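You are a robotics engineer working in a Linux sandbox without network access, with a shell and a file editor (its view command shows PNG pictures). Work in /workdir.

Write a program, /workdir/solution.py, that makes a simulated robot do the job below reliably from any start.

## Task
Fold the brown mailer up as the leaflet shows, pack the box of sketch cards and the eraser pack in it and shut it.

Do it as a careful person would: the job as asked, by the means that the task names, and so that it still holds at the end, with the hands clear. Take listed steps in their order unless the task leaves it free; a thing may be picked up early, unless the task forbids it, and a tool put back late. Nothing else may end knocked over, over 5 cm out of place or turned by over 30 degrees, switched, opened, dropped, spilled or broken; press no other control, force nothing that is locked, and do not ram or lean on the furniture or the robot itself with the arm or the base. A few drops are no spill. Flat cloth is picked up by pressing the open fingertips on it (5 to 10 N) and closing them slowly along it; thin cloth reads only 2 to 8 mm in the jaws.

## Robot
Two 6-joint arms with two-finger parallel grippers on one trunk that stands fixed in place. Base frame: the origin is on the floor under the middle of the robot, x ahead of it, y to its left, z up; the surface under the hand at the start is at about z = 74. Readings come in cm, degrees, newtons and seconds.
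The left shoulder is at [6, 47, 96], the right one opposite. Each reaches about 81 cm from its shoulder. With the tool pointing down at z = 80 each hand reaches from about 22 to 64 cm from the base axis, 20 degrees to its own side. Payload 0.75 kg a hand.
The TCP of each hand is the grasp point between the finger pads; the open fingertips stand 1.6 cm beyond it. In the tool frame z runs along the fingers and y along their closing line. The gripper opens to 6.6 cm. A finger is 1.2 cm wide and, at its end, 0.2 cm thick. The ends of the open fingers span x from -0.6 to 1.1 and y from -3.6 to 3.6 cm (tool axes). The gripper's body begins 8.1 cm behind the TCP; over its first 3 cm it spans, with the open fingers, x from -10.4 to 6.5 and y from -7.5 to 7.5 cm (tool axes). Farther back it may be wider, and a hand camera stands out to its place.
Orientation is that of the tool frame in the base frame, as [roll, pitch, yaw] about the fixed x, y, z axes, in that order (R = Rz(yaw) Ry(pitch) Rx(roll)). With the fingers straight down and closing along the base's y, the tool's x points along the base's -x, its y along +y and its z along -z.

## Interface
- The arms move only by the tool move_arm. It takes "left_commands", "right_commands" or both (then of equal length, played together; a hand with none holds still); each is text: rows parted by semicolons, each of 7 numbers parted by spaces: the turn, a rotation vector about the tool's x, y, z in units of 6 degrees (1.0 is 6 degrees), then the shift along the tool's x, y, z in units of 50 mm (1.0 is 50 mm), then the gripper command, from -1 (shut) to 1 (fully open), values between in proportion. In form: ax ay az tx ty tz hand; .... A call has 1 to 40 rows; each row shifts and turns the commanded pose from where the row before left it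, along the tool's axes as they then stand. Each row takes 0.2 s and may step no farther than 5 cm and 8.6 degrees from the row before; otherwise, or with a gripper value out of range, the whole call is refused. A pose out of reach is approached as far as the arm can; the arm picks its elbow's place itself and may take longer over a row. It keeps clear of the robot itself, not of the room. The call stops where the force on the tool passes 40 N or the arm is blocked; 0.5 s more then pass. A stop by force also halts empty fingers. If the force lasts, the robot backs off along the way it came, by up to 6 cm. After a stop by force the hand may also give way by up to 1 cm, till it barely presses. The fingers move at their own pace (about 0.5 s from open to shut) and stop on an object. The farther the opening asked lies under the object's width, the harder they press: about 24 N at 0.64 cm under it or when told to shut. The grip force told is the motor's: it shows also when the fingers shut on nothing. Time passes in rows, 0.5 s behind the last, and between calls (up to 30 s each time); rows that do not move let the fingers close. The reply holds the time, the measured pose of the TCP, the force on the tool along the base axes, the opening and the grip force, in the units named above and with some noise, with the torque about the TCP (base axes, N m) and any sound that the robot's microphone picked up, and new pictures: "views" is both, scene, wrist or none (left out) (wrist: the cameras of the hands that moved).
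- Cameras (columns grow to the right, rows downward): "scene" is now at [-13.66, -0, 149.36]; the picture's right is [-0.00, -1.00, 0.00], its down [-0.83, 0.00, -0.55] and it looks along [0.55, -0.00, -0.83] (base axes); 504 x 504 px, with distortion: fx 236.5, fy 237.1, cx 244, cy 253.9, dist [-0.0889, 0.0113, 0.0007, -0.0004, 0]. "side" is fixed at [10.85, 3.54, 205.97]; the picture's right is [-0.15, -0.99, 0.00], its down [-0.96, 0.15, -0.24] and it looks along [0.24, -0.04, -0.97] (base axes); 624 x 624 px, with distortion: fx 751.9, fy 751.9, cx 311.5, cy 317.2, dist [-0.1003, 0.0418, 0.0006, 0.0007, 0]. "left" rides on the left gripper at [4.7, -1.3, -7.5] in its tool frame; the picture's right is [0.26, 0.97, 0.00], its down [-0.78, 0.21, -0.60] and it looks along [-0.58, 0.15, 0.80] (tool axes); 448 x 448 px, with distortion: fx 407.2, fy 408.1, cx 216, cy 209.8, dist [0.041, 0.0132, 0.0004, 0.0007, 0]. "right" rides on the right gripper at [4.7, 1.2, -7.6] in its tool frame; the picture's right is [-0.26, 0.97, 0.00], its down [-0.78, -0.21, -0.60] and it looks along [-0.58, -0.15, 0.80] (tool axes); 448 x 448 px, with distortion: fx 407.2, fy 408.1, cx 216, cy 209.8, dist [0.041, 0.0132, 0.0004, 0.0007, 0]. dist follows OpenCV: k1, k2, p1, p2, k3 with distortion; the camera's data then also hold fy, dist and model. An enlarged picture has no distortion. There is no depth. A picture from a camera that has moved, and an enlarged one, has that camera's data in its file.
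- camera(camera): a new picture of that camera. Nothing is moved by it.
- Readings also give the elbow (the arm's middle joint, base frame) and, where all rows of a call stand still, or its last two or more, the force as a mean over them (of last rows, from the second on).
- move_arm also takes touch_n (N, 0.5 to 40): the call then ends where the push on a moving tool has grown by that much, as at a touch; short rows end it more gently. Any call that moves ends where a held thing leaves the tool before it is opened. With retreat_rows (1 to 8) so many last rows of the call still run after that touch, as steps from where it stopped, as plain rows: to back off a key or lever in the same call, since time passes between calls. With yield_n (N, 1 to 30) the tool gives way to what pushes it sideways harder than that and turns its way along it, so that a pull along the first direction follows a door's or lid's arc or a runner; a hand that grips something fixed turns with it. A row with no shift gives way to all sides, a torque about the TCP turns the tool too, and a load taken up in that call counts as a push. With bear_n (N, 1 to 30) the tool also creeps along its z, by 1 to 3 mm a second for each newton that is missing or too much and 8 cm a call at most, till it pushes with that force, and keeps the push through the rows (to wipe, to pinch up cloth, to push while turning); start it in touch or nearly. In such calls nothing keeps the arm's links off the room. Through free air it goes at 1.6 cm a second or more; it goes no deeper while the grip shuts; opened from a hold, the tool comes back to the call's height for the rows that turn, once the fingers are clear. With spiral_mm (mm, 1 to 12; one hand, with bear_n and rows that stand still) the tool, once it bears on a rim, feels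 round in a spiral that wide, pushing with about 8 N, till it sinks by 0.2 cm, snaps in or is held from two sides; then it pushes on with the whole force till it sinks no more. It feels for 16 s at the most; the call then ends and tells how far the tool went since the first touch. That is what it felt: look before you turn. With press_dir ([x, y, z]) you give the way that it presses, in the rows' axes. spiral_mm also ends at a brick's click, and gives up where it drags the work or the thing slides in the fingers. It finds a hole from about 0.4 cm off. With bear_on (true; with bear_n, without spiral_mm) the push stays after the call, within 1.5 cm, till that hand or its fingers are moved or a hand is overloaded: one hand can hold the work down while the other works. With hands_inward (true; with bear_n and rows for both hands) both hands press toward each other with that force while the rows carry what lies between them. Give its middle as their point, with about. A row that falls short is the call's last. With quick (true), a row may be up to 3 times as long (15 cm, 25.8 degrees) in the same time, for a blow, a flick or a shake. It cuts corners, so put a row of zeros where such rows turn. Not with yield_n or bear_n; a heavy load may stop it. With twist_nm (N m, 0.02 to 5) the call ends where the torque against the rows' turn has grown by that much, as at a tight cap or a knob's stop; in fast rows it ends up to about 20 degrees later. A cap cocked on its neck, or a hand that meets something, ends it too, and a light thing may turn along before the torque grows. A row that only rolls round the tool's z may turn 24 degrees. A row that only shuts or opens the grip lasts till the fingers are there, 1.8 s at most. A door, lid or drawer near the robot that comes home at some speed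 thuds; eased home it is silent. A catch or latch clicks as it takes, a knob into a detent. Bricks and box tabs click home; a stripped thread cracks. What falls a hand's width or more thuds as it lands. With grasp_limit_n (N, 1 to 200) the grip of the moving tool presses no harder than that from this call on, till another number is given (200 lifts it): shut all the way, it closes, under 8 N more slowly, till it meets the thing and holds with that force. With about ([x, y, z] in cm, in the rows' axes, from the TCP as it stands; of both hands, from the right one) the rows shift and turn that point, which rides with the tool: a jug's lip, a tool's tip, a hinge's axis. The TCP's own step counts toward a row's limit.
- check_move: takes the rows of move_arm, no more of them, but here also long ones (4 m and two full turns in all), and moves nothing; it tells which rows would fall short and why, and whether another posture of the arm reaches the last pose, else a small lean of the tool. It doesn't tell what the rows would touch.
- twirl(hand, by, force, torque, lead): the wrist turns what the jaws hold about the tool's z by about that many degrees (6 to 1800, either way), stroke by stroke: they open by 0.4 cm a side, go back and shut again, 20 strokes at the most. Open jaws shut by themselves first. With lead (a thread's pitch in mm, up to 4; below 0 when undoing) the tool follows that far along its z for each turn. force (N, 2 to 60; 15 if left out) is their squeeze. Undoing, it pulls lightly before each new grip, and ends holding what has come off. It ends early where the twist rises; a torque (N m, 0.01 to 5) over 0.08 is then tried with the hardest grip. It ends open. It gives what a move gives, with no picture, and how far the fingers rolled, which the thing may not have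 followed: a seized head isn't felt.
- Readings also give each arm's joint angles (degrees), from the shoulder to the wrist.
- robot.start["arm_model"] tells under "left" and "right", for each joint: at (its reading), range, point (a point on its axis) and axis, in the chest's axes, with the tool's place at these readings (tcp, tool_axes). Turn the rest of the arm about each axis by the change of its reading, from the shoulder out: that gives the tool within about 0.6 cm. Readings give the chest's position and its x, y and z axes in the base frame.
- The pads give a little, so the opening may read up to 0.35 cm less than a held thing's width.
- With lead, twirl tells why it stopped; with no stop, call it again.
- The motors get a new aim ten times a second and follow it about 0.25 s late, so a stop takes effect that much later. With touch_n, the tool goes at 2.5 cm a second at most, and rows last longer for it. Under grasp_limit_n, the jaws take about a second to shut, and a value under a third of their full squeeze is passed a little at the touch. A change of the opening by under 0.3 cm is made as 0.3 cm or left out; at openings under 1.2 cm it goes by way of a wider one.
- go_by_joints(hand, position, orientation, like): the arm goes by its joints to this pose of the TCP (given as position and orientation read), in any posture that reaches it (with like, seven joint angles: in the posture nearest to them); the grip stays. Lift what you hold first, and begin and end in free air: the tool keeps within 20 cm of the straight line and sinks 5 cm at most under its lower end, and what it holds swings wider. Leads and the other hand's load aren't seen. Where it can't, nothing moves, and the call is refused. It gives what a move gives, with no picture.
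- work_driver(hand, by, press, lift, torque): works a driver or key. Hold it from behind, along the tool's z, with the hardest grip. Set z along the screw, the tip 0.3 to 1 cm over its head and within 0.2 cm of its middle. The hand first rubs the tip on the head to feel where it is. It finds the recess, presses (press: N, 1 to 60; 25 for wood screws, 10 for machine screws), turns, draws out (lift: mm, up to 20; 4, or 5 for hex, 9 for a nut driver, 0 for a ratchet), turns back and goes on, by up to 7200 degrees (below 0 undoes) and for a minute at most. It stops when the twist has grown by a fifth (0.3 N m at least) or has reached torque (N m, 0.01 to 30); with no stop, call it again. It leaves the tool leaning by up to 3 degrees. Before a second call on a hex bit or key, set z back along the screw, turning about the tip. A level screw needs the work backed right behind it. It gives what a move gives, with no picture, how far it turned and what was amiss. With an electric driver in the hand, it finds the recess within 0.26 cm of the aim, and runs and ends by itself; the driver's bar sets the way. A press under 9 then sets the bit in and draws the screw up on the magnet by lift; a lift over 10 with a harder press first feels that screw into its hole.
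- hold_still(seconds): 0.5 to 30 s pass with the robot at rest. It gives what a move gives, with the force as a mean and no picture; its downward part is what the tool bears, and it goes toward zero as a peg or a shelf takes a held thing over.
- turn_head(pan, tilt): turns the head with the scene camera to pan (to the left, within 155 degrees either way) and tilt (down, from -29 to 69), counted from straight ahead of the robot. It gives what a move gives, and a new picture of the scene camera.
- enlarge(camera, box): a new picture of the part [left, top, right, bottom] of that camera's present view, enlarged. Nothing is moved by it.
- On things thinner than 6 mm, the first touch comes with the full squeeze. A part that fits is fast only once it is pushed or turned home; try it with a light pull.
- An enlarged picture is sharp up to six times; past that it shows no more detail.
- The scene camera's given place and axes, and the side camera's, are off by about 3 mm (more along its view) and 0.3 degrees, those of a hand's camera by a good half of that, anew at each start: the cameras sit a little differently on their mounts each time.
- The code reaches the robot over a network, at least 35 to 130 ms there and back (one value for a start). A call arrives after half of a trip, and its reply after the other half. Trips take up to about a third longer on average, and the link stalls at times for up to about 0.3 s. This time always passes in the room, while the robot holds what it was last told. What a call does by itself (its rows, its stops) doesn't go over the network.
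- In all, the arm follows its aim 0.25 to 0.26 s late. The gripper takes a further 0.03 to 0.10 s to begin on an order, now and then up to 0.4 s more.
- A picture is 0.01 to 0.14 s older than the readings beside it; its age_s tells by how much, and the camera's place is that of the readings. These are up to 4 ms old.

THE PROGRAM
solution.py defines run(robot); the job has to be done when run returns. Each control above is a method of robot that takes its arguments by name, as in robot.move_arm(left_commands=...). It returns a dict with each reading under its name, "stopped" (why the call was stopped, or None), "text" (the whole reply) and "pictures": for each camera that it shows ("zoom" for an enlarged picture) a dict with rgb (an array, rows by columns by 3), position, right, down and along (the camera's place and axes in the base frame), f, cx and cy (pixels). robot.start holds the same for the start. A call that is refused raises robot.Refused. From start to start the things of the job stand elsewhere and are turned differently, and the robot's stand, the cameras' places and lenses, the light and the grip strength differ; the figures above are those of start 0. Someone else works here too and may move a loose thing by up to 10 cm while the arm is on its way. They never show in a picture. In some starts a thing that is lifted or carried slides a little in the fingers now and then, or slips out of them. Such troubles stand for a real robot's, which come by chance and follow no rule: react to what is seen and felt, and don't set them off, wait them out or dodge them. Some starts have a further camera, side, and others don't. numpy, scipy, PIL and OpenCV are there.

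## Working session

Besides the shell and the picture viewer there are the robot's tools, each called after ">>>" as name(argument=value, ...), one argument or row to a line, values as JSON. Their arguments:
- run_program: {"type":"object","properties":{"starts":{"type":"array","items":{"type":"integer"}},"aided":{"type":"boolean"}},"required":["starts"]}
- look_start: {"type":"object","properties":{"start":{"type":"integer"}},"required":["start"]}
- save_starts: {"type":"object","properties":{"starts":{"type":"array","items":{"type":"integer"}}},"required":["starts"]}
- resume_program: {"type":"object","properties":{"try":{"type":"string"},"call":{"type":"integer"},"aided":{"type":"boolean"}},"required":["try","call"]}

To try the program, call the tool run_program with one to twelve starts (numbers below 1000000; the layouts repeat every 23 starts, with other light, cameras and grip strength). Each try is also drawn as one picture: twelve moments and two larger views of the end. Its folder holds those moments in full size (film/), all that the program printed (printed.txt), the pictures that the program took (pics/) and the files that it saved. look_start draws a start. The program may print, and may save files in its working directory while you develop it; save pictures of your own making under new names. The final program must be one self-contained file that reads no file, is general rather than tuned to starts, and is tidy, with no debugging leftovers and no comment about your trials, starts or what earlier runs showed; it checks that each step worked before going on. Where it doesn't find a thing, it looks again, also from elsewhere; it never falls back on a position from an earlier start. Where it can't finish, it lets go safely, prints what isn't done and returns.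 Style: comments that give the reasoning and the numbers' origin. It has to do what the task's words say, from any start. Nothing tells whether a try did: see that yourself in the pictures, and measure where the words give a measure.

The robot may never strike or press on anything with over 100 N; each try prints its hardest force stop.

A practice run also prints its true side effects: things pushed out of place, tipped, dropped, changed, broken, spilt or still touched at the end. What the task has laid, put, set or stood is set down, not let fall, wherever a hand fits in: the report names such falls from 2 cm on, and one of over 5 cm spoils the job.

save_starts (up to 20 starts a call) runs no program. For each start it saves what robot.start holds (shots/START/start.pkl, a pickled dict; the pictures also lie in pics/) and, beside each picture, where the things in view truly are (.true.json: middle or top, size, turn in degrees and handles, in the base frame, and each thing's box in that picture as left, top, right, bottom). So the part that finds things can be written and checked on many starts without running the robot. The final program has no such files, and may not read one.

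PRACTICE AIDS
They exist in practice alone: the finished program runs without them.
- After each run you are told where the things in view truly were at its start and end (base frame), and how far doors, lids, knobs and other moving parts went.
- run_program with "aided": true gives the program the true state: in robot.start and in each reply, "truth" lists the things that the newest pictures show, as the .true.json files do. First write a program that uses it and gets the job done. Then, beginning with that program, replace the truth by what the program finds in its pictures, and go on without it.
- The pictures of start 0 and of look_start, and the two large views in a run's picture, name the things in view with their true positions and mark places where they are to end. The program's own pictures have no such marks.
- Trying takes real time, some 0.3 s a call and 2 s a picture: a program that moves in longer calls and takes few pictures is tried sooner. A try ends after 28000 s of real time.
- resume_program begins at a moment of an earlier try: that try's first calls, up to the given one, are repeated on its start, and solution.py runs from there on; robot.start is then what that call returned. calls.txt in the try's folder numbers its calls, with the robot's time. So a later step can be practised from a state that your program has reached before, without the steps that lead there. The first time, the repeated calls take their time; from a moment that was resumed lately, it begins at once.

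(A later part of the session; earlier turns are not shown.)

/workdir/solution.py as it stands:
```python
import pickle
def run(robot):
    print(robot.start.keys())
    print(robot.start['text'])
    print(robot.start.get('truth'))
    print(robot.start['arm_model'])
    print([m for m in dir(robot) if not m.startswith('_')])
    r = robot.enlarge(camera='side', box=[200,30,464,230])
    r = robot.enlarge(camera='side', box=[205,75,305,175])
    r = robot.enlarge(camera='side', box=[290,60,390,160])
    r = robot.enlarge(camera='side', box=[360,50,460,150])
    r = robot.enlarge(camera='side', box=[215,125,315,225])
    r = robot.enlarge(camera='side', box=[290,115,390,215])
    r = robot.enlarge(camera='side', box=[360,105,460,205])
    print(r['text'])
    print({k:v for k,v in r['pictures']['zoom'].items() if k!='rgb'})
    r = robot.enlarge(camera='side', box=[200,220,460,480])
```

View /workdir/pics/leaf.png

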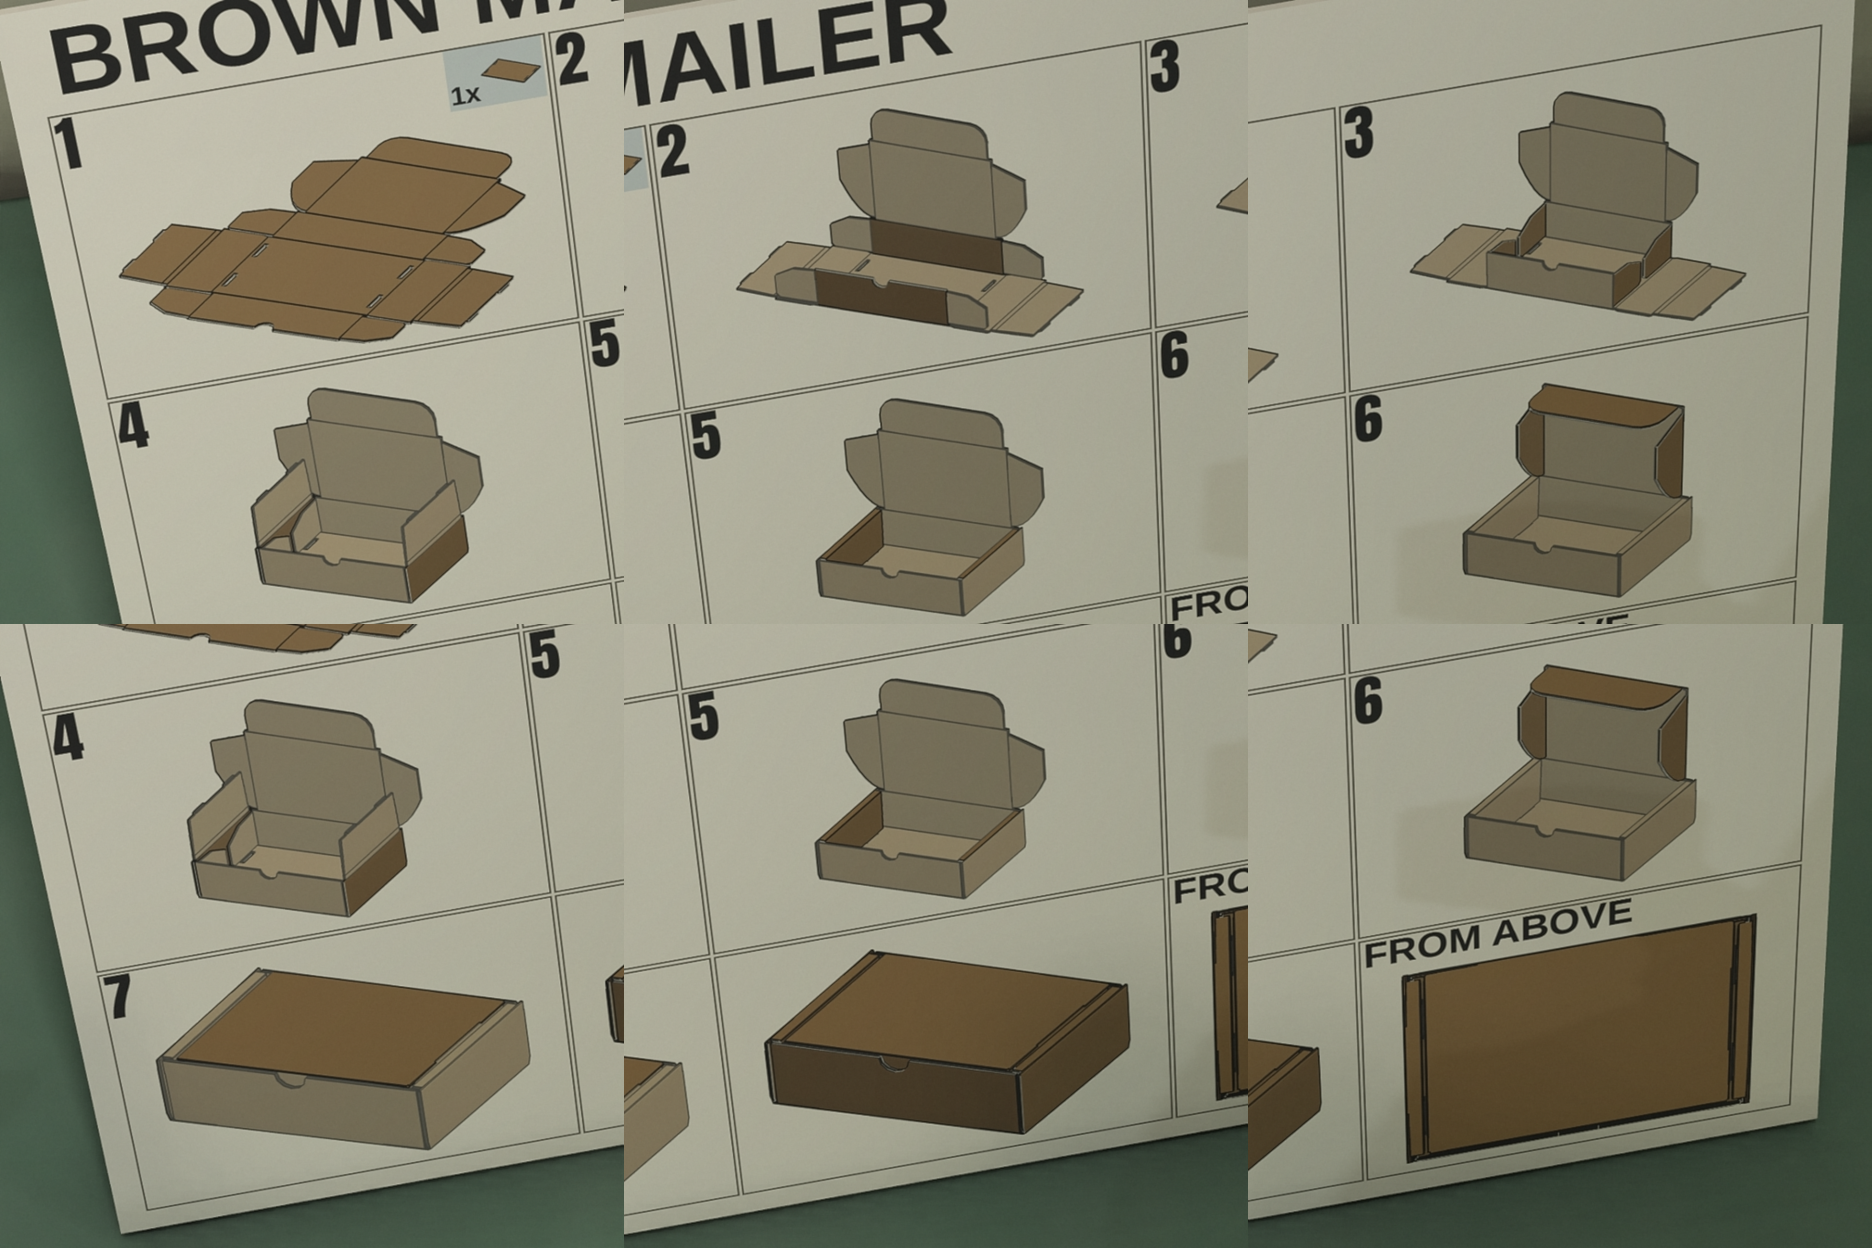

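```bash
cd /workdir; python3 -c "
import json,glob,pickle,numpy as np
from PIL import Image
for s in range(12):
  st=pickle.load(open(f'shots/{s}/start.pkl','rb'))
  T={}
  for f in glob.glob(f'shots/{s}/pics/*.true.json'):
    for t in json.load(open(f))['things']: T[t['name']]=t
  print(s, list(st['pictures']), st['left_position'], st['right_position'], st['chest position'], st['head pan, tilt'], st['arm_model']['left']['point'][1], st['pictures']['scene']['position'], st['pictures']['scene']['f'])
  for n in ['brown mailer','brown mailer inside','box of sketch cards','eraser pack']:
    t=T.get(n)
    if t: print('   ',n,t.get('centre',t.get('top')),t['size'],t['yaw'])
  print('   ',sorted(n for n in T if not n.startswith('brown')), len(T))
ims=[Image.open(f'shots/{s}/pics/000_scene.png') for s in range(12)]
w,h=ims[0].size
o=Image.new('RGB',(4*w,3*h))
for k,i in enumerate(ims): o.paste(i,((k%4)*w,(k//4)*h))
o.save('pics/scenes.png')
"; python3 -c "import mujoco" ; pip list 2>/dev/null
```

```text
0 ['scene', 'right', 'left', 'side'] [34.02, 9.45, 98.56] [26.42, -11.81, 106.49] [-0.01, 0.0, 95.98] [0.0, 56.6] [6.0, 47.0, 0.0] [-13.66  -0.   149.36] 236.5
    brown mailer [31.8, -3.1, 74.1] [18.6, 11.8, 0.3] -107.0
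    brown mailer inside [32.2, -3.2, 74.3] [14.2, 9.1] -107.0
    box of sketch cards [51.7, -25.3, 74.9] [9.2, 5.6, 1.8] 31.0
    eraser pack [53.6, 14.7, 74.9] [5.6, 4.0, 1.8] -160.0
    ['box of sketch cards', 'eraser pack'] 16
1 ['scene', 'right', 'left', 'side'] [35.01, 3.94, 96.56] [44.39, -32.31, 101.14] [0.0, -0.0, 96.0] [1.4, 45.3] [6.0, 47.0, 0.0] [-12.59   0.19 150.86] 237.8
    brown mailer [39.2, -14.4, 74.1] [18.6, 11.8, 0.3] -89.0
    brown mailer inside [39.6, -14.4, 74.3] [14.2, 9.1] -89.0
    box of sketch cards [54.5, -30.6, 74.9] [9.2, 5.6, 1.8] 164.0
    eraser pack [55.5, 4.5, 74.9] [5.6, 4.0, 1.8] -156.0
    ['box of sketch cards', 'eraser pack'] 16
2 ['scene', 'right', 'left', 'side'] [32.55, 13.72, 105.36] [33.02, -12.34, 101.22] [0.01, -0.01, 95.99] [4.4, 60.3] [6.0, 47.0, 0.0] [-14.09   0.51 148.92] 294.9
    brown mailer [36.1, 1.2, 74.1] [18.6, 11.8, 0.3] -97.0
    brown mailer inside [36.5, 1.1, 74.3] [14.2, 9.1] -97.0
    box of sketch cards [46.7, -21.0, 74.9] [9.2, 5.6, 1.8] 114.0
    eraser pack [49.8, 29.0, 74.9] [5.6, 4.0, 1.8] 160.0
    ['box of sketch cards', 'eraser pack'] 16
3 ['scene', 'right', 'left', 'side'] [27.91, 7.93, 106.68] [35.9, -21.35, 103.13] [-0.0, -0.01, 95.99] [-4.4, 44.2] [6.0, 47.0, 0.0] [-12.53  -0.63 151.02] 243.8
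    brown mailer [33.2, -1.1, 74.1] [18.6, 11.8, 0.3] -122.0
    brown mailer inside [33.5, -1.3, 74.3] [14.2, 9.1] -122.0
    box of sketch cards [35.2, -29.3, 74.9] [9.2, 5.6, 1.8] -79.0
    eraser pack [54.3, 23.3, 74.9] [5.6, 4.0, 1.8] -133.0
    ['box of sketch cards', 'eraser pack'] 16
4 ['scene', 'right', 'left', 'side'] [28.64, 4.15, 107.03] [44.21, -33.35, 99.86] [-0.0, -0.02, 96.0] [-6.5, 47.4] [6.0, 47.0, 0.0] [-12.82  -0.9  150.56] 296.4
    brown mailer [35.9, -5.5, 74.1] [18.6, 11.8, 0.3] -121.0
    brown mailer inside [36.2, -5.7, 74.3] [14.2, 9.1] -121.0
    box of sketch cards [50.4, -34.3, 74.9] [9.2, 5.6, 1.8] 160.0
    eraser pack [63.7, 12.1, 74.9] [5.6, 4.0, 1.8] 114.0
    ['box of sketch cards', 'eraser pack'] 16
5 ['scene', 'right', 'left', 'side'] [35.54, 22.01, 103.36] [33.37, -11.39, 102.86] [-0.02, 0.0, 96.0] [0.3, 48.4] [6.0, 47.0, 0.0] [-1.2850e+01  4.0000e-02  1.5042e+02] 306.6
    brown mailer [37.5, 9.1, 74.1] [18.6, 11.8, 0.3] -109.0
    brown mailer inside [37.9, 8.9, 74.3] [14.2, 9.1] -109.0
    box of sketch cards [52.5, -27.2, 74.9] [9.2, 5.6, 1.8] 132.0
    eraser pack [61.3, 29.7, 74.9] [5.6, 4.0, 1.8] 168.0
    ['box of sketch cards', 'eraser pack'] 16
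6 ['scene', 'right', 'left', 'side'] [33.77, 10.34, 101.95] [31.69, -15.6, 103.26] [-0.01, 0.02, 96.0] [5.0, 62.1] [6.0, 47.0, 0.0] [-14.3    0.56 148.72] 281.2
    brown mailer [33.8, -2.0, 74.1] [18.6, 11.8, 0.3] -107.0
    brown mailer inside [34.2, -2.1, 74.3] [14.2, 9.1] -107.0
    box of sketch cards [48.8, -25.0, 74.9] [9.2, 5.6, 1.8] -50.0
    eraser pack [29.8, 25.6, 74.9] [5.6, 4.0, 1.8] 105.0
    ['box of sketch cards', 'eraser pack'] 16
7 ['scene', 'right', 'left', 'side'] [34.94, 22.93, 105.74] [27.93, -7.23, 103.75] [0.02, 0.01, 95.99] [-7.9, 58.5] [6.0, 47.0, 0.0] [-13.93  -0.93 149.13] 264.3
    brown mailer [32.3, 4.0, 74.1] [18.6, 11.8, 0.3] -87.0
    brown mailer inside [32.7, 4.1, 74.3] [14.2, 9.1] -87.0
    box of sketch cards [35.5, -26.8, 74.9] [9.2, 5.6, 1.8] 113.0
    eraser pack [50.0, 33.9, 74.9] [5.6, 4.0, 1.8] 5.0
    ['box of sketch cards', 'eraser pack'] 16
8 ['scene', 'right', 'left', 'side'] [33.12, 12.38, 101.13] [38.1, -16.91, 97.01] [0.0, 0.01, 96.0] [6.4, 54.8] [6.0, 47.0, 0.0] [-13.52   0.81 149.58] 286.2
    brown mailer [34.0, 1.2, 74.1] [18.6, 11.8, 0.3] -102.0
    brown mailer inside [34.4, 1.2, 74.3] [14.2, 9.1] -102.0
    box of sketch cards [45.2, -25.2, 74.9] [9.2, 5.6, 1.8] 77.0
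    eraser pack [51.1, 20.3, 74.9] [5.6, 4.0, 1.8] -157.0
    ['box of sketch cards', 'eraser pack'] 16
9 ['scene', 'right', 'left', 'side'] [35.96, 67.25, 97.73] [36.12, -20.96, 105.45] [0.0, 0.02, 95.99] [-2.0, 54.0] [6.0, 47.0, 0.0] [-13.39  -0.25 149.69] 281.6
    brown mailer [31.5, -7.1, 74.1] [18.6, 11.8, 0.3] -78.0
    brown mailer inside [31.9, -7.0, 74.3] [14.2, 9.1] -78.0
    box of sketch cards [50.6, -29.5, 74.9] [9.2, 5.6, 1.8] 93.0
    eraser pack [54.0, 19.8, 74.9] [5.6, 4.0, 1.8] -167.0
    ['board clip', 'box of sketch cards', 'cross rail', 'easel base', 'easel side', 'eraser pack', 'pencil ledge', 'slotted rack'] 15
10 ['scene', 'right', 'left', 'side'] [31.69, 15.81, 105.07] [39.21, -13.96, 96.83] [0.01, 0.01, 96.01] [1.0, 53.4] [6.0, 47.0, 0.0] [-1.3330e+01  1.3000e-01  1.4976e+02] 296.1
    brown mailer [31.1, 2.7, 74.1] [18.6, 11.8, 0.3] -88.0
    brown mailer inside [31.5, 2.7, 74.3] [14.2, 9.1] -88.0
    box of sketch cards [44.0, -31.3, 74.9] [9.2, 5.6, 1.8] -50.0
    eraser pack [53.5, 23.2, 74.9] [5.6, 4.0, 1.8] 83.0
    ['box of sketch cards', 'eraser pack'] 16
11 ['scene', 'right', 'left', 'side'] [32.63, 13.57, 104.7] [31.79, -15.49, 105.86] [-0.0, -0.01, 95.99] [10.3, 57.0] [6.0, 47.0, 0.0] [-13.82   1.25 149.31] 273.5
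    brown mailer [36.6, -5.9, 74.1] [18.6, 11.8, 0.3] -82.0
    brown mailer inside [37.0, -5.8, 74.3] [14.2, 9.1] -82.0
    box of sketch cards [54.8, -19.6, 74.9] [9.2, 5.6, 1.8] 155.0
    eraser pack [55.1, 31.8, 74.9] [5.6, 4.0, 1.8] -24.0
    ['box of sketch cards', 'eraser pack'] 16
```

View /workdir/pics/scenes.png

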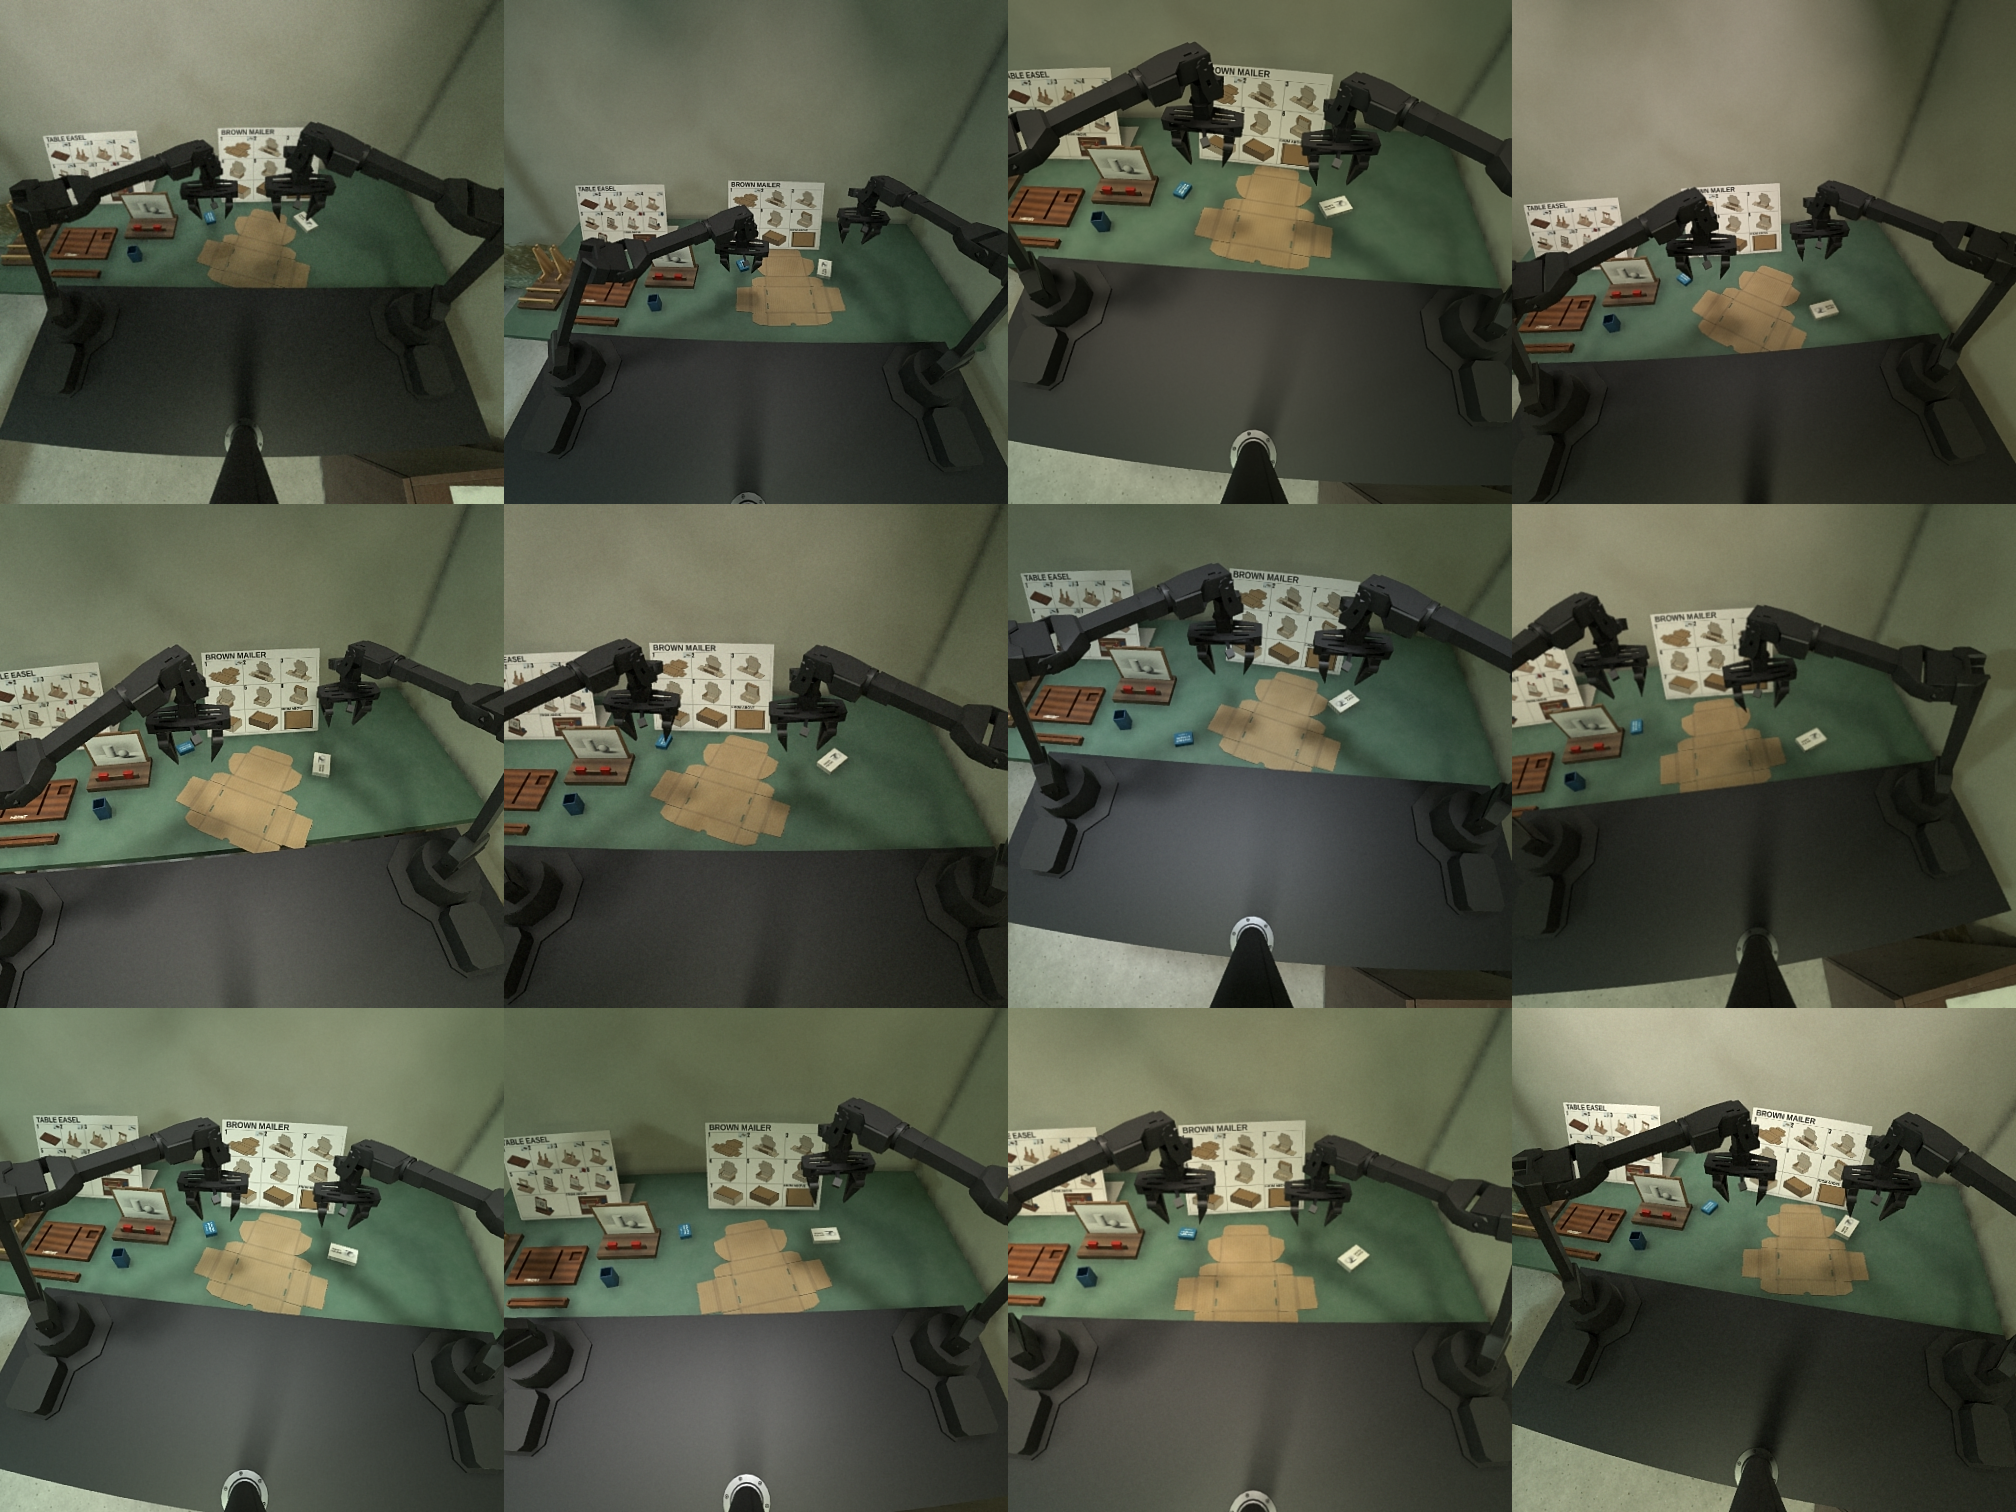

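```bash
mkdir -p /workdir/dev; cd /workdir; cat > dev/lib0.py <<'EOF'
import numpy as np, cv2, pickle, time
from scipy.spatial.transform import Rotation as Rot
np.set_printoptions(precision=2, suppress=True, linewidth=170)
def pose(p, R):
    T=np.eye(4); T[:3,:3]=R; T[:3,3]=p; return T
def read_pose(r,h):
    return pose(r[h+'_position'], Rot.from_euler('xyz', r[h+'_orientation'], degrees=True).as_matrix())
def Rz(a): return Rot.from_euler('z',a,degrees=True).as_matrix()
def Ry(a): return Rot.from_euler('y',a,degrees=True).as_matrix()
def Rx(a): return Rot.from_euler('x',a,degrees=True).as_matrix()
DOWN=np.diag([-1.,1,-1])
def interp(A,B,n):
    rv=Rot.from_matrix(A[:3,:3].T@B[:3,:3]).as_rotvec()
    return [pose(A[:3,3]+(B[:3,3]-A[:3,3])*k/n, A[:3,:3]@Rot.from_rotvec(rv*k/n).as_matrix()) for k in range(1,n+1)]
def nsteps(A,B,step=4.0,turn=8.0):
    ang=np.degrees(Rot.from_matrix(A[:3,:3].T@B[:3,:3]).magnitude())
    return max(1,int(np.ceil(max(np.linalg.norm(A[:3,3]-B[:3,3])/step, ang/turn))))
def rows(A,Ts,gs):
    out=[]
    for T,g in zip(Ts,gs):
        D=np.linalg.inv(A)@T
        v=list(np.degrees(Rot.from_matrix(D[:3,:3]).as_rotvec())/6)+list(D[:3,3]/5)+[g]
        out.append(' '.join('%.5f'%x for x in v)); A=T
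    return '; '.join(out)
def perr(A,B):
    return (B[:3,3]-A[:3,3]), np.degrees(Rot.from_matrix(B[:3,:3]@A[:3,:3].T).as_rotvec())
EOF
cat dev/lib0.py - > solution.py <<'EOF'
def run(robot):
    r=robot.start
    cmd={h:read_pose(r,h) for h in ('left','right')}
    def go(goal,g=1,**k):
        n=max(nsteps(cmd[h],goal[h]) for h in goal)
        a={h+'_commands':rows(cmd[h],interp(cmd[h],goal[h],n),[g]*n) for h in goal}
        r=robot.move_arm(**a,**k)
        cmd.update(goal)
        for h in goal: print(r['t'],h,n,*perr(cmd[h],read_pose(r,h)),r[h+'_force'],r[h+'_joint angles'],r['stopped'])
        return r
    for i in range(3): r=go(dict(cmd))
    print(r['text'])
    r=go({'left':pose([30,35,110],DOWN),'right':pose([30,-35,110],DOWN)})
    for i in range(3): r=go(dict(cmd))
    robot.enlarge(camera='side', box=[200,210,460,470])
    for b in ([205,335,315,445],[250,220,360,330],[320,220,430,330],[345,335,455,445],[270,350,380,460],[250,290,360,400],[320,300,430,410]):
        robot.enlarge(camera='side', box=b)
    r=robot.camera(camera='side')
    r=robot.camera(camera='scene')
    robot.enlarge(camera='scene', box=[190,190,310,310])
    # gripper shape
    from_cam=lambda r,T: None
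    for R,g in ((DOWN,1),(DOWN,-1),(Rz(90)@DOWN,-1)):
        r=go({'right':pose([30,-5,95],R)},g)
        r=go({'right':pose([30,-5,95],R)},g,views='both')
        robot.enlarge(camera='scene', box=[205,150,325,270])
    for R,g in ((Rx(90)@DOWN,-1),(Rx(90)@Rz(90)@DOWN,-1),(Rx(90)@Rz(90)@DOWN,1)):
        r=go({'right':pose([35,5,105],R)},g)
        r=go({'right':pose([35,5,105],R)},g,views='both')
        robot.enlarge(camera='side', box=[280,220,480,420])
        robot.enlarge(camera='scene', box=[210,120,320,230])
EOF
```

```text
(no output)
```

>>> run_program(
  starts=[0],
  aided=true,
)

```text
start 0: the program ran to its end; ended at 27 s after 39 calls; force stops 0; side effects: none; picture: runs/003_start0/film.png
truly, at the start (base frame, cm): brown mailer middle [31.8, -3.1, 74.1], turned -107.0 degrees; box of sketch cards middle [51.7, -25.3, 74.9], turned 31.0 degrees; brown mailer inside top [32.2, -3.2, 74.3], turned -107.0 degrees; eraser pack middle [53.6, 14.7, 74.9], turned -160.0 degrees; brown mailer left outer wall middle [35.3, 8.4, 74.1], turned to -0.0 degrees (shut 90.0, open 0.0); brown mailer left wall top middle [36.1, 11.2, 74.1], turned to 0.0 degrees (shut 90.0, open 0.0); brown mailer left inner wall middle [37.0, 14.0, 74.1], turned to 0.0 degrees (shut 90.0, open 0.0); brown mailer left front ear middle [27.1, 10.4, 74.1], turned to -0.0 degrees (shut 90.0, open 0.0); brown mailer left back ear middle [43.2, 5.5, 74.1], turned to 0.0 degrees (shut 90.0, open 0.0); brown mailer front wall middle [23.6, -0.7, 74.1], turned to 0.0 degrees (shut 90.0, open 0.0); brown mailer back wall middle [40.0, -5.6, 74.1], turned to -0.0 degrees (shut 90.0, open 0.0); brown mailer left lid wing middle [51.1, 1.6, 74.1], turned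 to 0.0 degrees (shut 90.0, open 0.0); brown mailer right outer wall middle [28.3, -14.6, 74.1], turned to -0.0 degrees (shut 90.0, open 0.0); brown mailer right wall top middle [27.5, -17.5, 74.1], turned to 0.0 degrees (shut 90.0, open 0.0); brown mailer right front ear middle [20.4, -11.8, 74.1], turned to -0.0 degrees (shut 90.0, open 0.0); brown mailer lid middle [48.0, -8.0, 74.1], turned to -0.0 degrees (shut 90.0, open 0.0)
truly, at the end (base frame, cm): brown mailer middle [31.8, -3.1, 74.1], turned -107.0 degrees; box of sketch cards middle [51.7, -25.3, 74.9], turned 31.0 degrees; brown mailer inside top [32.2, -3.2, 74.3], turned -107.0 degrees; eraser pack middle [53.6, 14.7, 74.9], turned -160.0 degrees; brown mailer left outer wall middle [35.3, 8.4, 74.1], turned to -0.0 degrees (shut 90.0, open 0.0); brown mailer left wall top middle [36.1, 11.2, 74.1], turned to 0.0 degrees (shut 90.0, open 0.0); brown mailer left back ear middle [43.2, 5.5, 74.1], turned to 0.0 degrees (shut 90.0, open 0.0); brown mailer left inner wall middle [37.0, 14.0, 74.1], turned to 0.0 degrees (shut 90.0, open 0.0); brown mailer left front ear middle [27.1, 10.4, 74.1], turned to -0.0 degrees (shut 90.0, open 0.0); brown mailer back wall middle [40.0, -5.6, 74.1], turned to -0.0 degrees (shut 90.0, open 0.0); brown mailer front wall middle [23.6, -0.7, 74.1], turned to 0.0 degrees (shut 90.0, open 0.0); stump cup middle [34.0, 41.0, 77.0], turned -80.0 degrees; brown mailer left lid wing middle [51.1, 1.6, 74.1], turned to 0.0 degrees (shut 90.0, open 0.0); brown mailer lid middle [48.0, -8.0, 74.1], turned to -0.0 degrees (shut 90.0, open 0.0); board clip middle [45.8, 34.5, 77.9], turned -90.0 degrees; board clip middle [45.8, 42.5, 77.9], turned -90.0 degrees
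truly, parts that move: brown mailer left outer wall turns from 90 (shut) to 0 (open) degrees: -0 at the start, -0 to -0 on the way, -0 at the end; brown mailer left wall top turns from 90 (shut) to 0 (open) degrees: 0 at the start, 0 to 0 on the way, 0 at the end; brown mailer left inner wall turns from 90 (shut) to 0 (open) degrees: 0 at the start, 0 to 0 on the way, 0 at the end; brown mailer left front ear turns from 90 (shut) to 0 (open) degrees: -0 at the start, -0 to -0 on the way, -0 at the end; brown mailer left back ear turns from 90 (shut) to 0 (open) degrees: 0 at the start, 0 to 0 on the way, 0 at the end; brown mailer front wall turns from 90 (shut) to 0 (open) degrees: 0 at the start, 0 to 0 on the way, 0 at the end; brown mailer back wall turns from 90 (shut) to 0 (open) degrees: -0 at the start, -0 to -0 on the way, -0 at the end; brown mailer left lid wing turns from 90 (shut) to 0 (open) degrees: 0 at the start, 0 to 0 on the way, 0 at the end
220.0, -120.0]
right joints allow a turn about the tool's z of: [110.0, -230.0]
chest position: [-0.01, 0.0, 95.98]
chest axes: [[1.0, 0.0, 0.0], [0.0, 1.0, 0.0], [0.0, 0.0, 1.0]]
head pan, tilt: [0.0, 56.6]
4.5 left 8 [-0.02 -0.12 -0.06] [-0.6 -0.   0.4] [2.1, -1.7, 1.7] [26.4, -16.9, 0.0, 100.3, 0.6, 96.3, 26.8] None
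4.5 right 8 [ 0.1   0.12 -0.09] [ 0.6  0.1 -0.1] [3.1, 1.8, 1.9] [26.2, -16.6, 0.0, 100.1, 0.6, 96.4, 26.3] None
5.2 left 1 [-0.07 -0.11 -0.08] [-0.6  0.1  0.3] [2.1, -1.9, 1.2] [26.4, -17.0, 0.0, 100.4, 0.6, 96.4, 26.7] None
5.2 right 1 [ 0.07  0.11 -0.09] [0.7 0.1 0.1] [3.2, 2.3, 1.6] [26.2, -16.8, 0.0, 100.2, 0.7, 96.4, 26.1] None
6.0 left 1 [-0.08 -0.09 -0.12] [-0.6  0.1  0.3] [2.5, -2.2, 0.5] [26.4, -17.0, 0.0, 100.4, 0.6, 96.4, 26.7] None
6.0 right 1 [ 0.06  0.1  -0.1 ] [0.7 0.1 0.1] [2.8, 2.3, 1.7] [26.2, -16.8, 0.0, 100.2, 0.7, 96.4, 26.1] None
6.7 left 1 [-0.09 -0.09 -0.13] [-0.6  0.1  0.3] [3.1, -2.6, 2.0] [26.4, -17.0, 0.0, 100.4, 0.6, 96.4, 26.7] None
6.7 right 1 [ 0.06  0.1  -0.11] [0.7 0.1 0.1] [2.6, 2.0, 2.4] [26.2, -16.8, 0.0, 100.2, 0.7, 96.4, 26.1] None
9.7 right 9 [-0.14 -0.32  0.07] [0.1 0.1 0.3] [-3.7, -5.1, -1.2] [60.2, 26.0, 0.0, 74.2, 0.2, 79.8, 59.8] None
10.4 right 1 [-0.08 -0.21  0.05] [0.1 0.1 0.2] [-3.5, -4.4, 0.0] [60.2, 26.2, 0.0, 73.9, 0.1, 79.9, 59.9] None
11.6 right 1 [ 0.01 -0.18  0.01] [-0.3 -0.   0.2] [-0.6, -2.7, 1.1] [60.2, 26.6, 0.0, 73.4, -0.1, 80.3, 60.0] None
12.4 right 1 [ 0.01 -0.17  0.01] [-0.2 -0.   0.2] [-1.3, -2.4, -0.8] [60.2, 26.6, 0.0, 73.4, -0.1, 80.3, 60.0] None
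15.6 right 12 [ 0.01 -0.07 -0.06] [-0.1  0.1 -0.5] [-0.6, -1.8, 0.4] [60.2, 26.7, 0.0, 73.2, 0.0, 80.2, -29.4] None
16.3 right 1 [-0.01 -0.05 -0.06] [ 0.   0.2 -0.4] [-1.0, -1.4, -0.1] [60.2, 26.7, 0.0, 73.2, 0.1, 80.2, -29.5] None
20.0 right 15 [ 0.19 -0.01 -0.34] [-0.3 -0.   0.2] [1.6, 2.4, -0.2] [47.6, 24.8, 0.0, 97.4, 119.8, 51.3, -42.8] None
20.7 right 1 [ 0.25  0.   -0.29] [-0.1  0.2  0. ] [3.2, 2.3, 0.2] [47.6, 24.8, 0.0, 97.4, 120.2, 51.3, -42.9] None
23.8 right 12 [ 0.33  0.   -0.39] [-0.26  0.54 -0.3 ] [2.9, 3.3, -0.7] [47.6, 24.8, 0.0, 97.5, 120.3, 50.9, -132.7] None
24.5 right 1 [ 0.33  0.   -0.4 ] [-0.24  0.44 -0.3 ] [0.9, 2.0, -1.6] [47.6, 24.8, 0.0, 97.5, 120.4, 50.9, -132.8] None
25.8 right 1 [ 0.34 -0.02 -0.31] [-0.03  0.3  -0.4 ] [2.4, 2.6, 0.1] [47.6, 24.8, 0.0, 97.5, 120.6, 51.0, -133.0] None
26.6 right 1 [ 0.33 -0.02 -0.31] [-0.04  0.3  -0.4 ] [3.4, 2.5, -0.7] [47.6, 24.8, 0.0, 97.6, 120.6, 51.0, -133.0] None
```

```bash
cd /workdir; d=$(ls -d runs/* | tail -1); echo $d; cat $d/printed.txt; ls $d/pics | grep png | tr '\n' ' '
```

```text
runs/003_start0
0.8 left 1 [0.02 0.01 0.  ] [ 0.1 -0.  -0. ] [-0.6, 1.0, -0.4] [53.3, 23.5, 0.0, 71.6, -0.1, 86.2, 53.0] None
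0.8 right 1 [ 0.   -0.01  0.  ] [0. 0. 0.] [0.0, 0.2, -0.4] [59.8, 10.1, 0.0, 76.2, 0.1, 94.8, 59.5] None
1.5 left 1 [0.02 0.01 0.  ] [ 0.1 -0.  -0. ] [-0.5, 0.8, -1.1] [53.3, 23.5, 0.0, 71.6, -0.1, 86.3, 53.0] None
1.5 right 1 [ 0.   -0.01  0.  ] [0. 0. 0.] [-0.7, -0.5, -0.5] [59.8, 10.1, 0.0, 76.2, 0.1, 94.8, 59.5] None
2.3 left 1 [0.02 0.   0.  ] [ 0.1 -0.  -0. ] [-1.4, 0.7, 0.0] [53.3, 23.5, 0.0, 71.6, -0.1, 86.3, 53.0] None
2.3 right 1 [ 0.   -0.01  0.  ] [0. 0. 0.] [-0.8, -0.4, -0.3] [59.8, 10.1, 0.0, 76.2, 0.1, 94.9, 59.5] None
t: 2.3
left_position: [34.04, 9.45, 98.56]
left_orientation: [178.9, -0.7, 179.8]
left_force: [-1.4, 0.7, 0.0]
left_mean force: [-0.61, 1.48, -0.07]
left_torque: [-0.04, 0.02, -0.03]
left_opening: 6.6
left_finger_force: 0.1
left_joint angles: [53.3, 23.5, 0.0, 71.6, -0.1, 86.3, 53.0]
left_elbow: [16.41, 33.02, 121.1]
right_position: [26.42, -11.82, 106.49]
right_orientation: [-179.1, -0.6, -179.7]
right_force: [-0.8, -0.4, -0.3]
right_mean force: [-0.27, -0.06, -0.54]
right_torque: [0.02, -0.04, 0.0]
right_opening: 6.6
right_finger_force: 0.0
right_joint angles: [59.8, 10.1, 0.0, 76.2, 0.1, 94.9, 59.5]
right_elbow: [11.61, -37.42, 124.52]
left joints allow a turn about the tool's z of: [220.0, -120.0]
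right joints allow a turn about the tool's z of: [110.0, -230.0]
chest position: [-0.01, 0.0, 95.98]
chest axes: [[1.0, 0.0, 0.0], [0.0, 1.0, 0.0], [0.0, 0.0, 1.0]]
head pan, tilt: [0.0, 56.6]
4.5 left 8 [-0.02 -0.12 -0.06] [-0.6 -0.   0.4] [2.1, -1.7, 1.7] [26.4, -16.9, 0.0, 100.3, 0.6, 96.3, 26.8] None
4.5 right 8 [ 0.1   0.12 -0.09] [ 0.6  0.1 -0.1] [3.1, 1.8, 1.9] [26.2, -16.6, 0.0, 100.1, 0.6, 96.4, 26.3] None
5.2 left 1 [-0.07 -0.11 -0.08] [-0.6  0.1  0.3] [2.1, -1.9, 1.2] [26.4, -17.0, 0.0, 100.4, 0.6, 96.4, 26.7] None
5.2 right 1 [ 0.07  0.11 -0.09] [0.7 0.1 0.1] [3.2, 2.3, 1.6] [26.2, -16.8, 0.0, 100.2, 0.7, 96.4, 26.1] None
6.0 left 1 [-0.08 -0.09 -0.12] [-0.6  0.1  0.3] [2.5, -2.2, 0.5] [26.4, -17.0, 0.0, 100.4, 0.6, 96.4, 26.7] None
6.0 right 1 [ 0.06  0.1  -0.1 ] [0.7 0.1 0.1] [2.8, 2.3, 1.7] [26.2, -16.8, 0.0, 100.2, 0.7, 96.4, 26.1] None
6.7 left 1 [-0.09 -0.09 -0.13] [-0.6  0.1  0.3] [3.1, -2.6, 2.0] [26.4, -17.0, 0.0, 100.4, 0.6, 96.4, 26.7] None
6.7 right 1 [ 0.06  0.1  -0.11] [0.7 0.1 0.1] [2.6, 2.0, 2.4] [26.2, -16.8, 0.0, 100.2, 0.7, 96.4, 26.1] None
9.7 right 9 [-0.14 -0.32  0.07] [0.1 0.1 0.3] [-3.7, -5.1, -1.2] [60.2, 26.0, 0.0, 74.2, 0.2, 79.8, 59.8] None
10.4 right 1 [-0.08 -0.21  0.05] [0.1 0.1 0.2] [-3.5, -4.4, 0.0] [60.2, 26.2, 0.0, 73.9, 0.1, 79.9, 59.9] None
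11.6 right 1 [ 0.01 -0.18  0.01] [-0.3 -0.   0.2] [-0.6, -2.7, 1.1] [60.2, 26.6, 0.0, 73.4, -0.1, 80.3, 60.0] None
12.4 right 1 [ 0.01 -0.17  0.01] [-0.2 -0.   0.2] [-1.3, -2.4, -0.8] [60.2, 26.6, 0.0, 73.4, -0.1, 80.3, 60.0] None
15.6 right 12 [ 0.01 -0.07 -0.06] [-0.1  0.1 -0.5] [-0.6, -1.8, 0.4] [60.2, 26.7, 0.0, 73.2, 0.0, 80.2, -29.4] None
16.3 right 1 [-0.01 -0.05 -0.06] [ 0.   0.2 -0.4] [-1.0, -1.4, -0.1] [60.2, 26.7, 0.0, 73.2, 0.1, 80.2, -29.5] None
20.0 right 15 [ 0.19 -0.01 -0.34] [-0.3 -0.   0.2] [1.6, 2.4, -0.2] [47.6, 24.8, 0.0, 97.4, 119.8, 51.3, -42.8] None
20.7 right 1 [ 0.25  0.   -0.29] [-0.1  0.2  0. ] [3.2, 2.3, 0.2] [47.6, 24.8, 0.0, 97.4, 120.2, 51.3, -42.9] None
23.8 right 12 [ 0.33  0.   -0.39] [-0.26  0.54 -0.3 ] [2.9, 3.3, -0.7] [47.6, 24.8, 0.0, 97.5, 120.3, 50.9, -132.7] None
24.5 right 1 [ 0.33  0.   -0.4 ] [-0.24  0.44 -0.3 ] [0.9, 2.0, -1.6] [47.6, 24.8, 0.0, 97.5, 120.4, 50.9, -132.8] None
25.8 right 1 [ 0.34 -0.02 -0.31] [-0.03  0.3  -0.4 ] [2.4, 2.6, 0.1] [47.6, 24.8, 0.0, 97.5, 120.6, 51.0, -133.0] None
26.6 right 1 [ 0.33 -0.02 -0.31] [-0.04  0.3  -0.4 ] [3.4, 2.5, -0.7] [47.6, 24.8, 0.0, 97.6, 120.6, 51.0, -133.0] None
000_left.png 000_right.png 000_scene.png 000_side.png 009_zoom.png 010_zoom.png 011_zoom.png 012_zoom.png 013_zoom.png 014_zoom.png 015_zoom.png 016_zoom.png 017_side.png 018_scene.png 019_zoom.png 021_right.png 021_scene.png 022_zoom.png 024_right.png 024_scene.png 025_zoom.png 027_right.png 027_scene.png 028_zoom.png 030_right.png 030_scene.png 031_zoom.png 032_zoom.png 034_right.png 034_scene.png 035_zoom.png 036_zoom.png 038_right.png 038_scene.png 039_zoom.png 040_zoom.png 
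```

```bash
cd /workdir; cat > dev/mont.py <<'EOF'
#!/usr/bin/env python3
"""mont.py run cols size name-patterns... -> pics/m.png"""
import sys,glob,os
from PIL import Image, ImageDraw, ImageEnhance
import numpy as np
run=sys.argv[1]
if run=='last': run=sorted(glob.glob('/workdir/runs/*'))[-1]
elif not os.path.isdir(run): run=sorted(glob.glob('/workdir/runs/'+run+'*'))[-1]
cols=int(sys.argv[2]); size=int(sys.argv[3])
fs=[]
for p in sys.argv[4:]:
    fs+=sorted(glob.glob(f'{run}/pics/{p}*.png'))+sorted(glob.glob(f'{run}/{p}*.png'))+sorted(glob.glob(f'{run}/{p}*.jpg'))
gam=float(os.environ.get('GAM',0.75))
n=len(fs); rows=(n+cols-1)//cols
o=Image.new('RGB',(cols*size,rows*size))
for k,f in enumerate(fs):
    im=Image.open(f).convert('RGB'); s=size/max(im.size); im=im.resize((int(im.size[0]*s),int(im.size[1]*s)),Image.LANCZOS)
    im=Image.fromarray((255*(np.asarray(im)/255.)**gam).astype(np.uint8))
    ImageDraw.Draw(im).text((3,3),os.path.basename(f)[:-4],fill=(255,255,0))
    o.paste(im,((k%cols)*size,(k//cols)*size))
o.save(os.environ.get('OUT','/workdir/pics/m.png')); print(run,n,o.size)
EOF
chmod +x dev/mont.py; dev/mont.py last 2 624 009 010 011 019; GAM=0.5 OUT=pics/m2.png dev/mont.py last 4 450 022 025 028 024_r 031 035 039 021_r 032 036 040 038_scene
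```

```text
/workdir/runs/003_start0 4 (1248, 1248)
/workdir/runs/003_start0 12 (1800, 1350)
```

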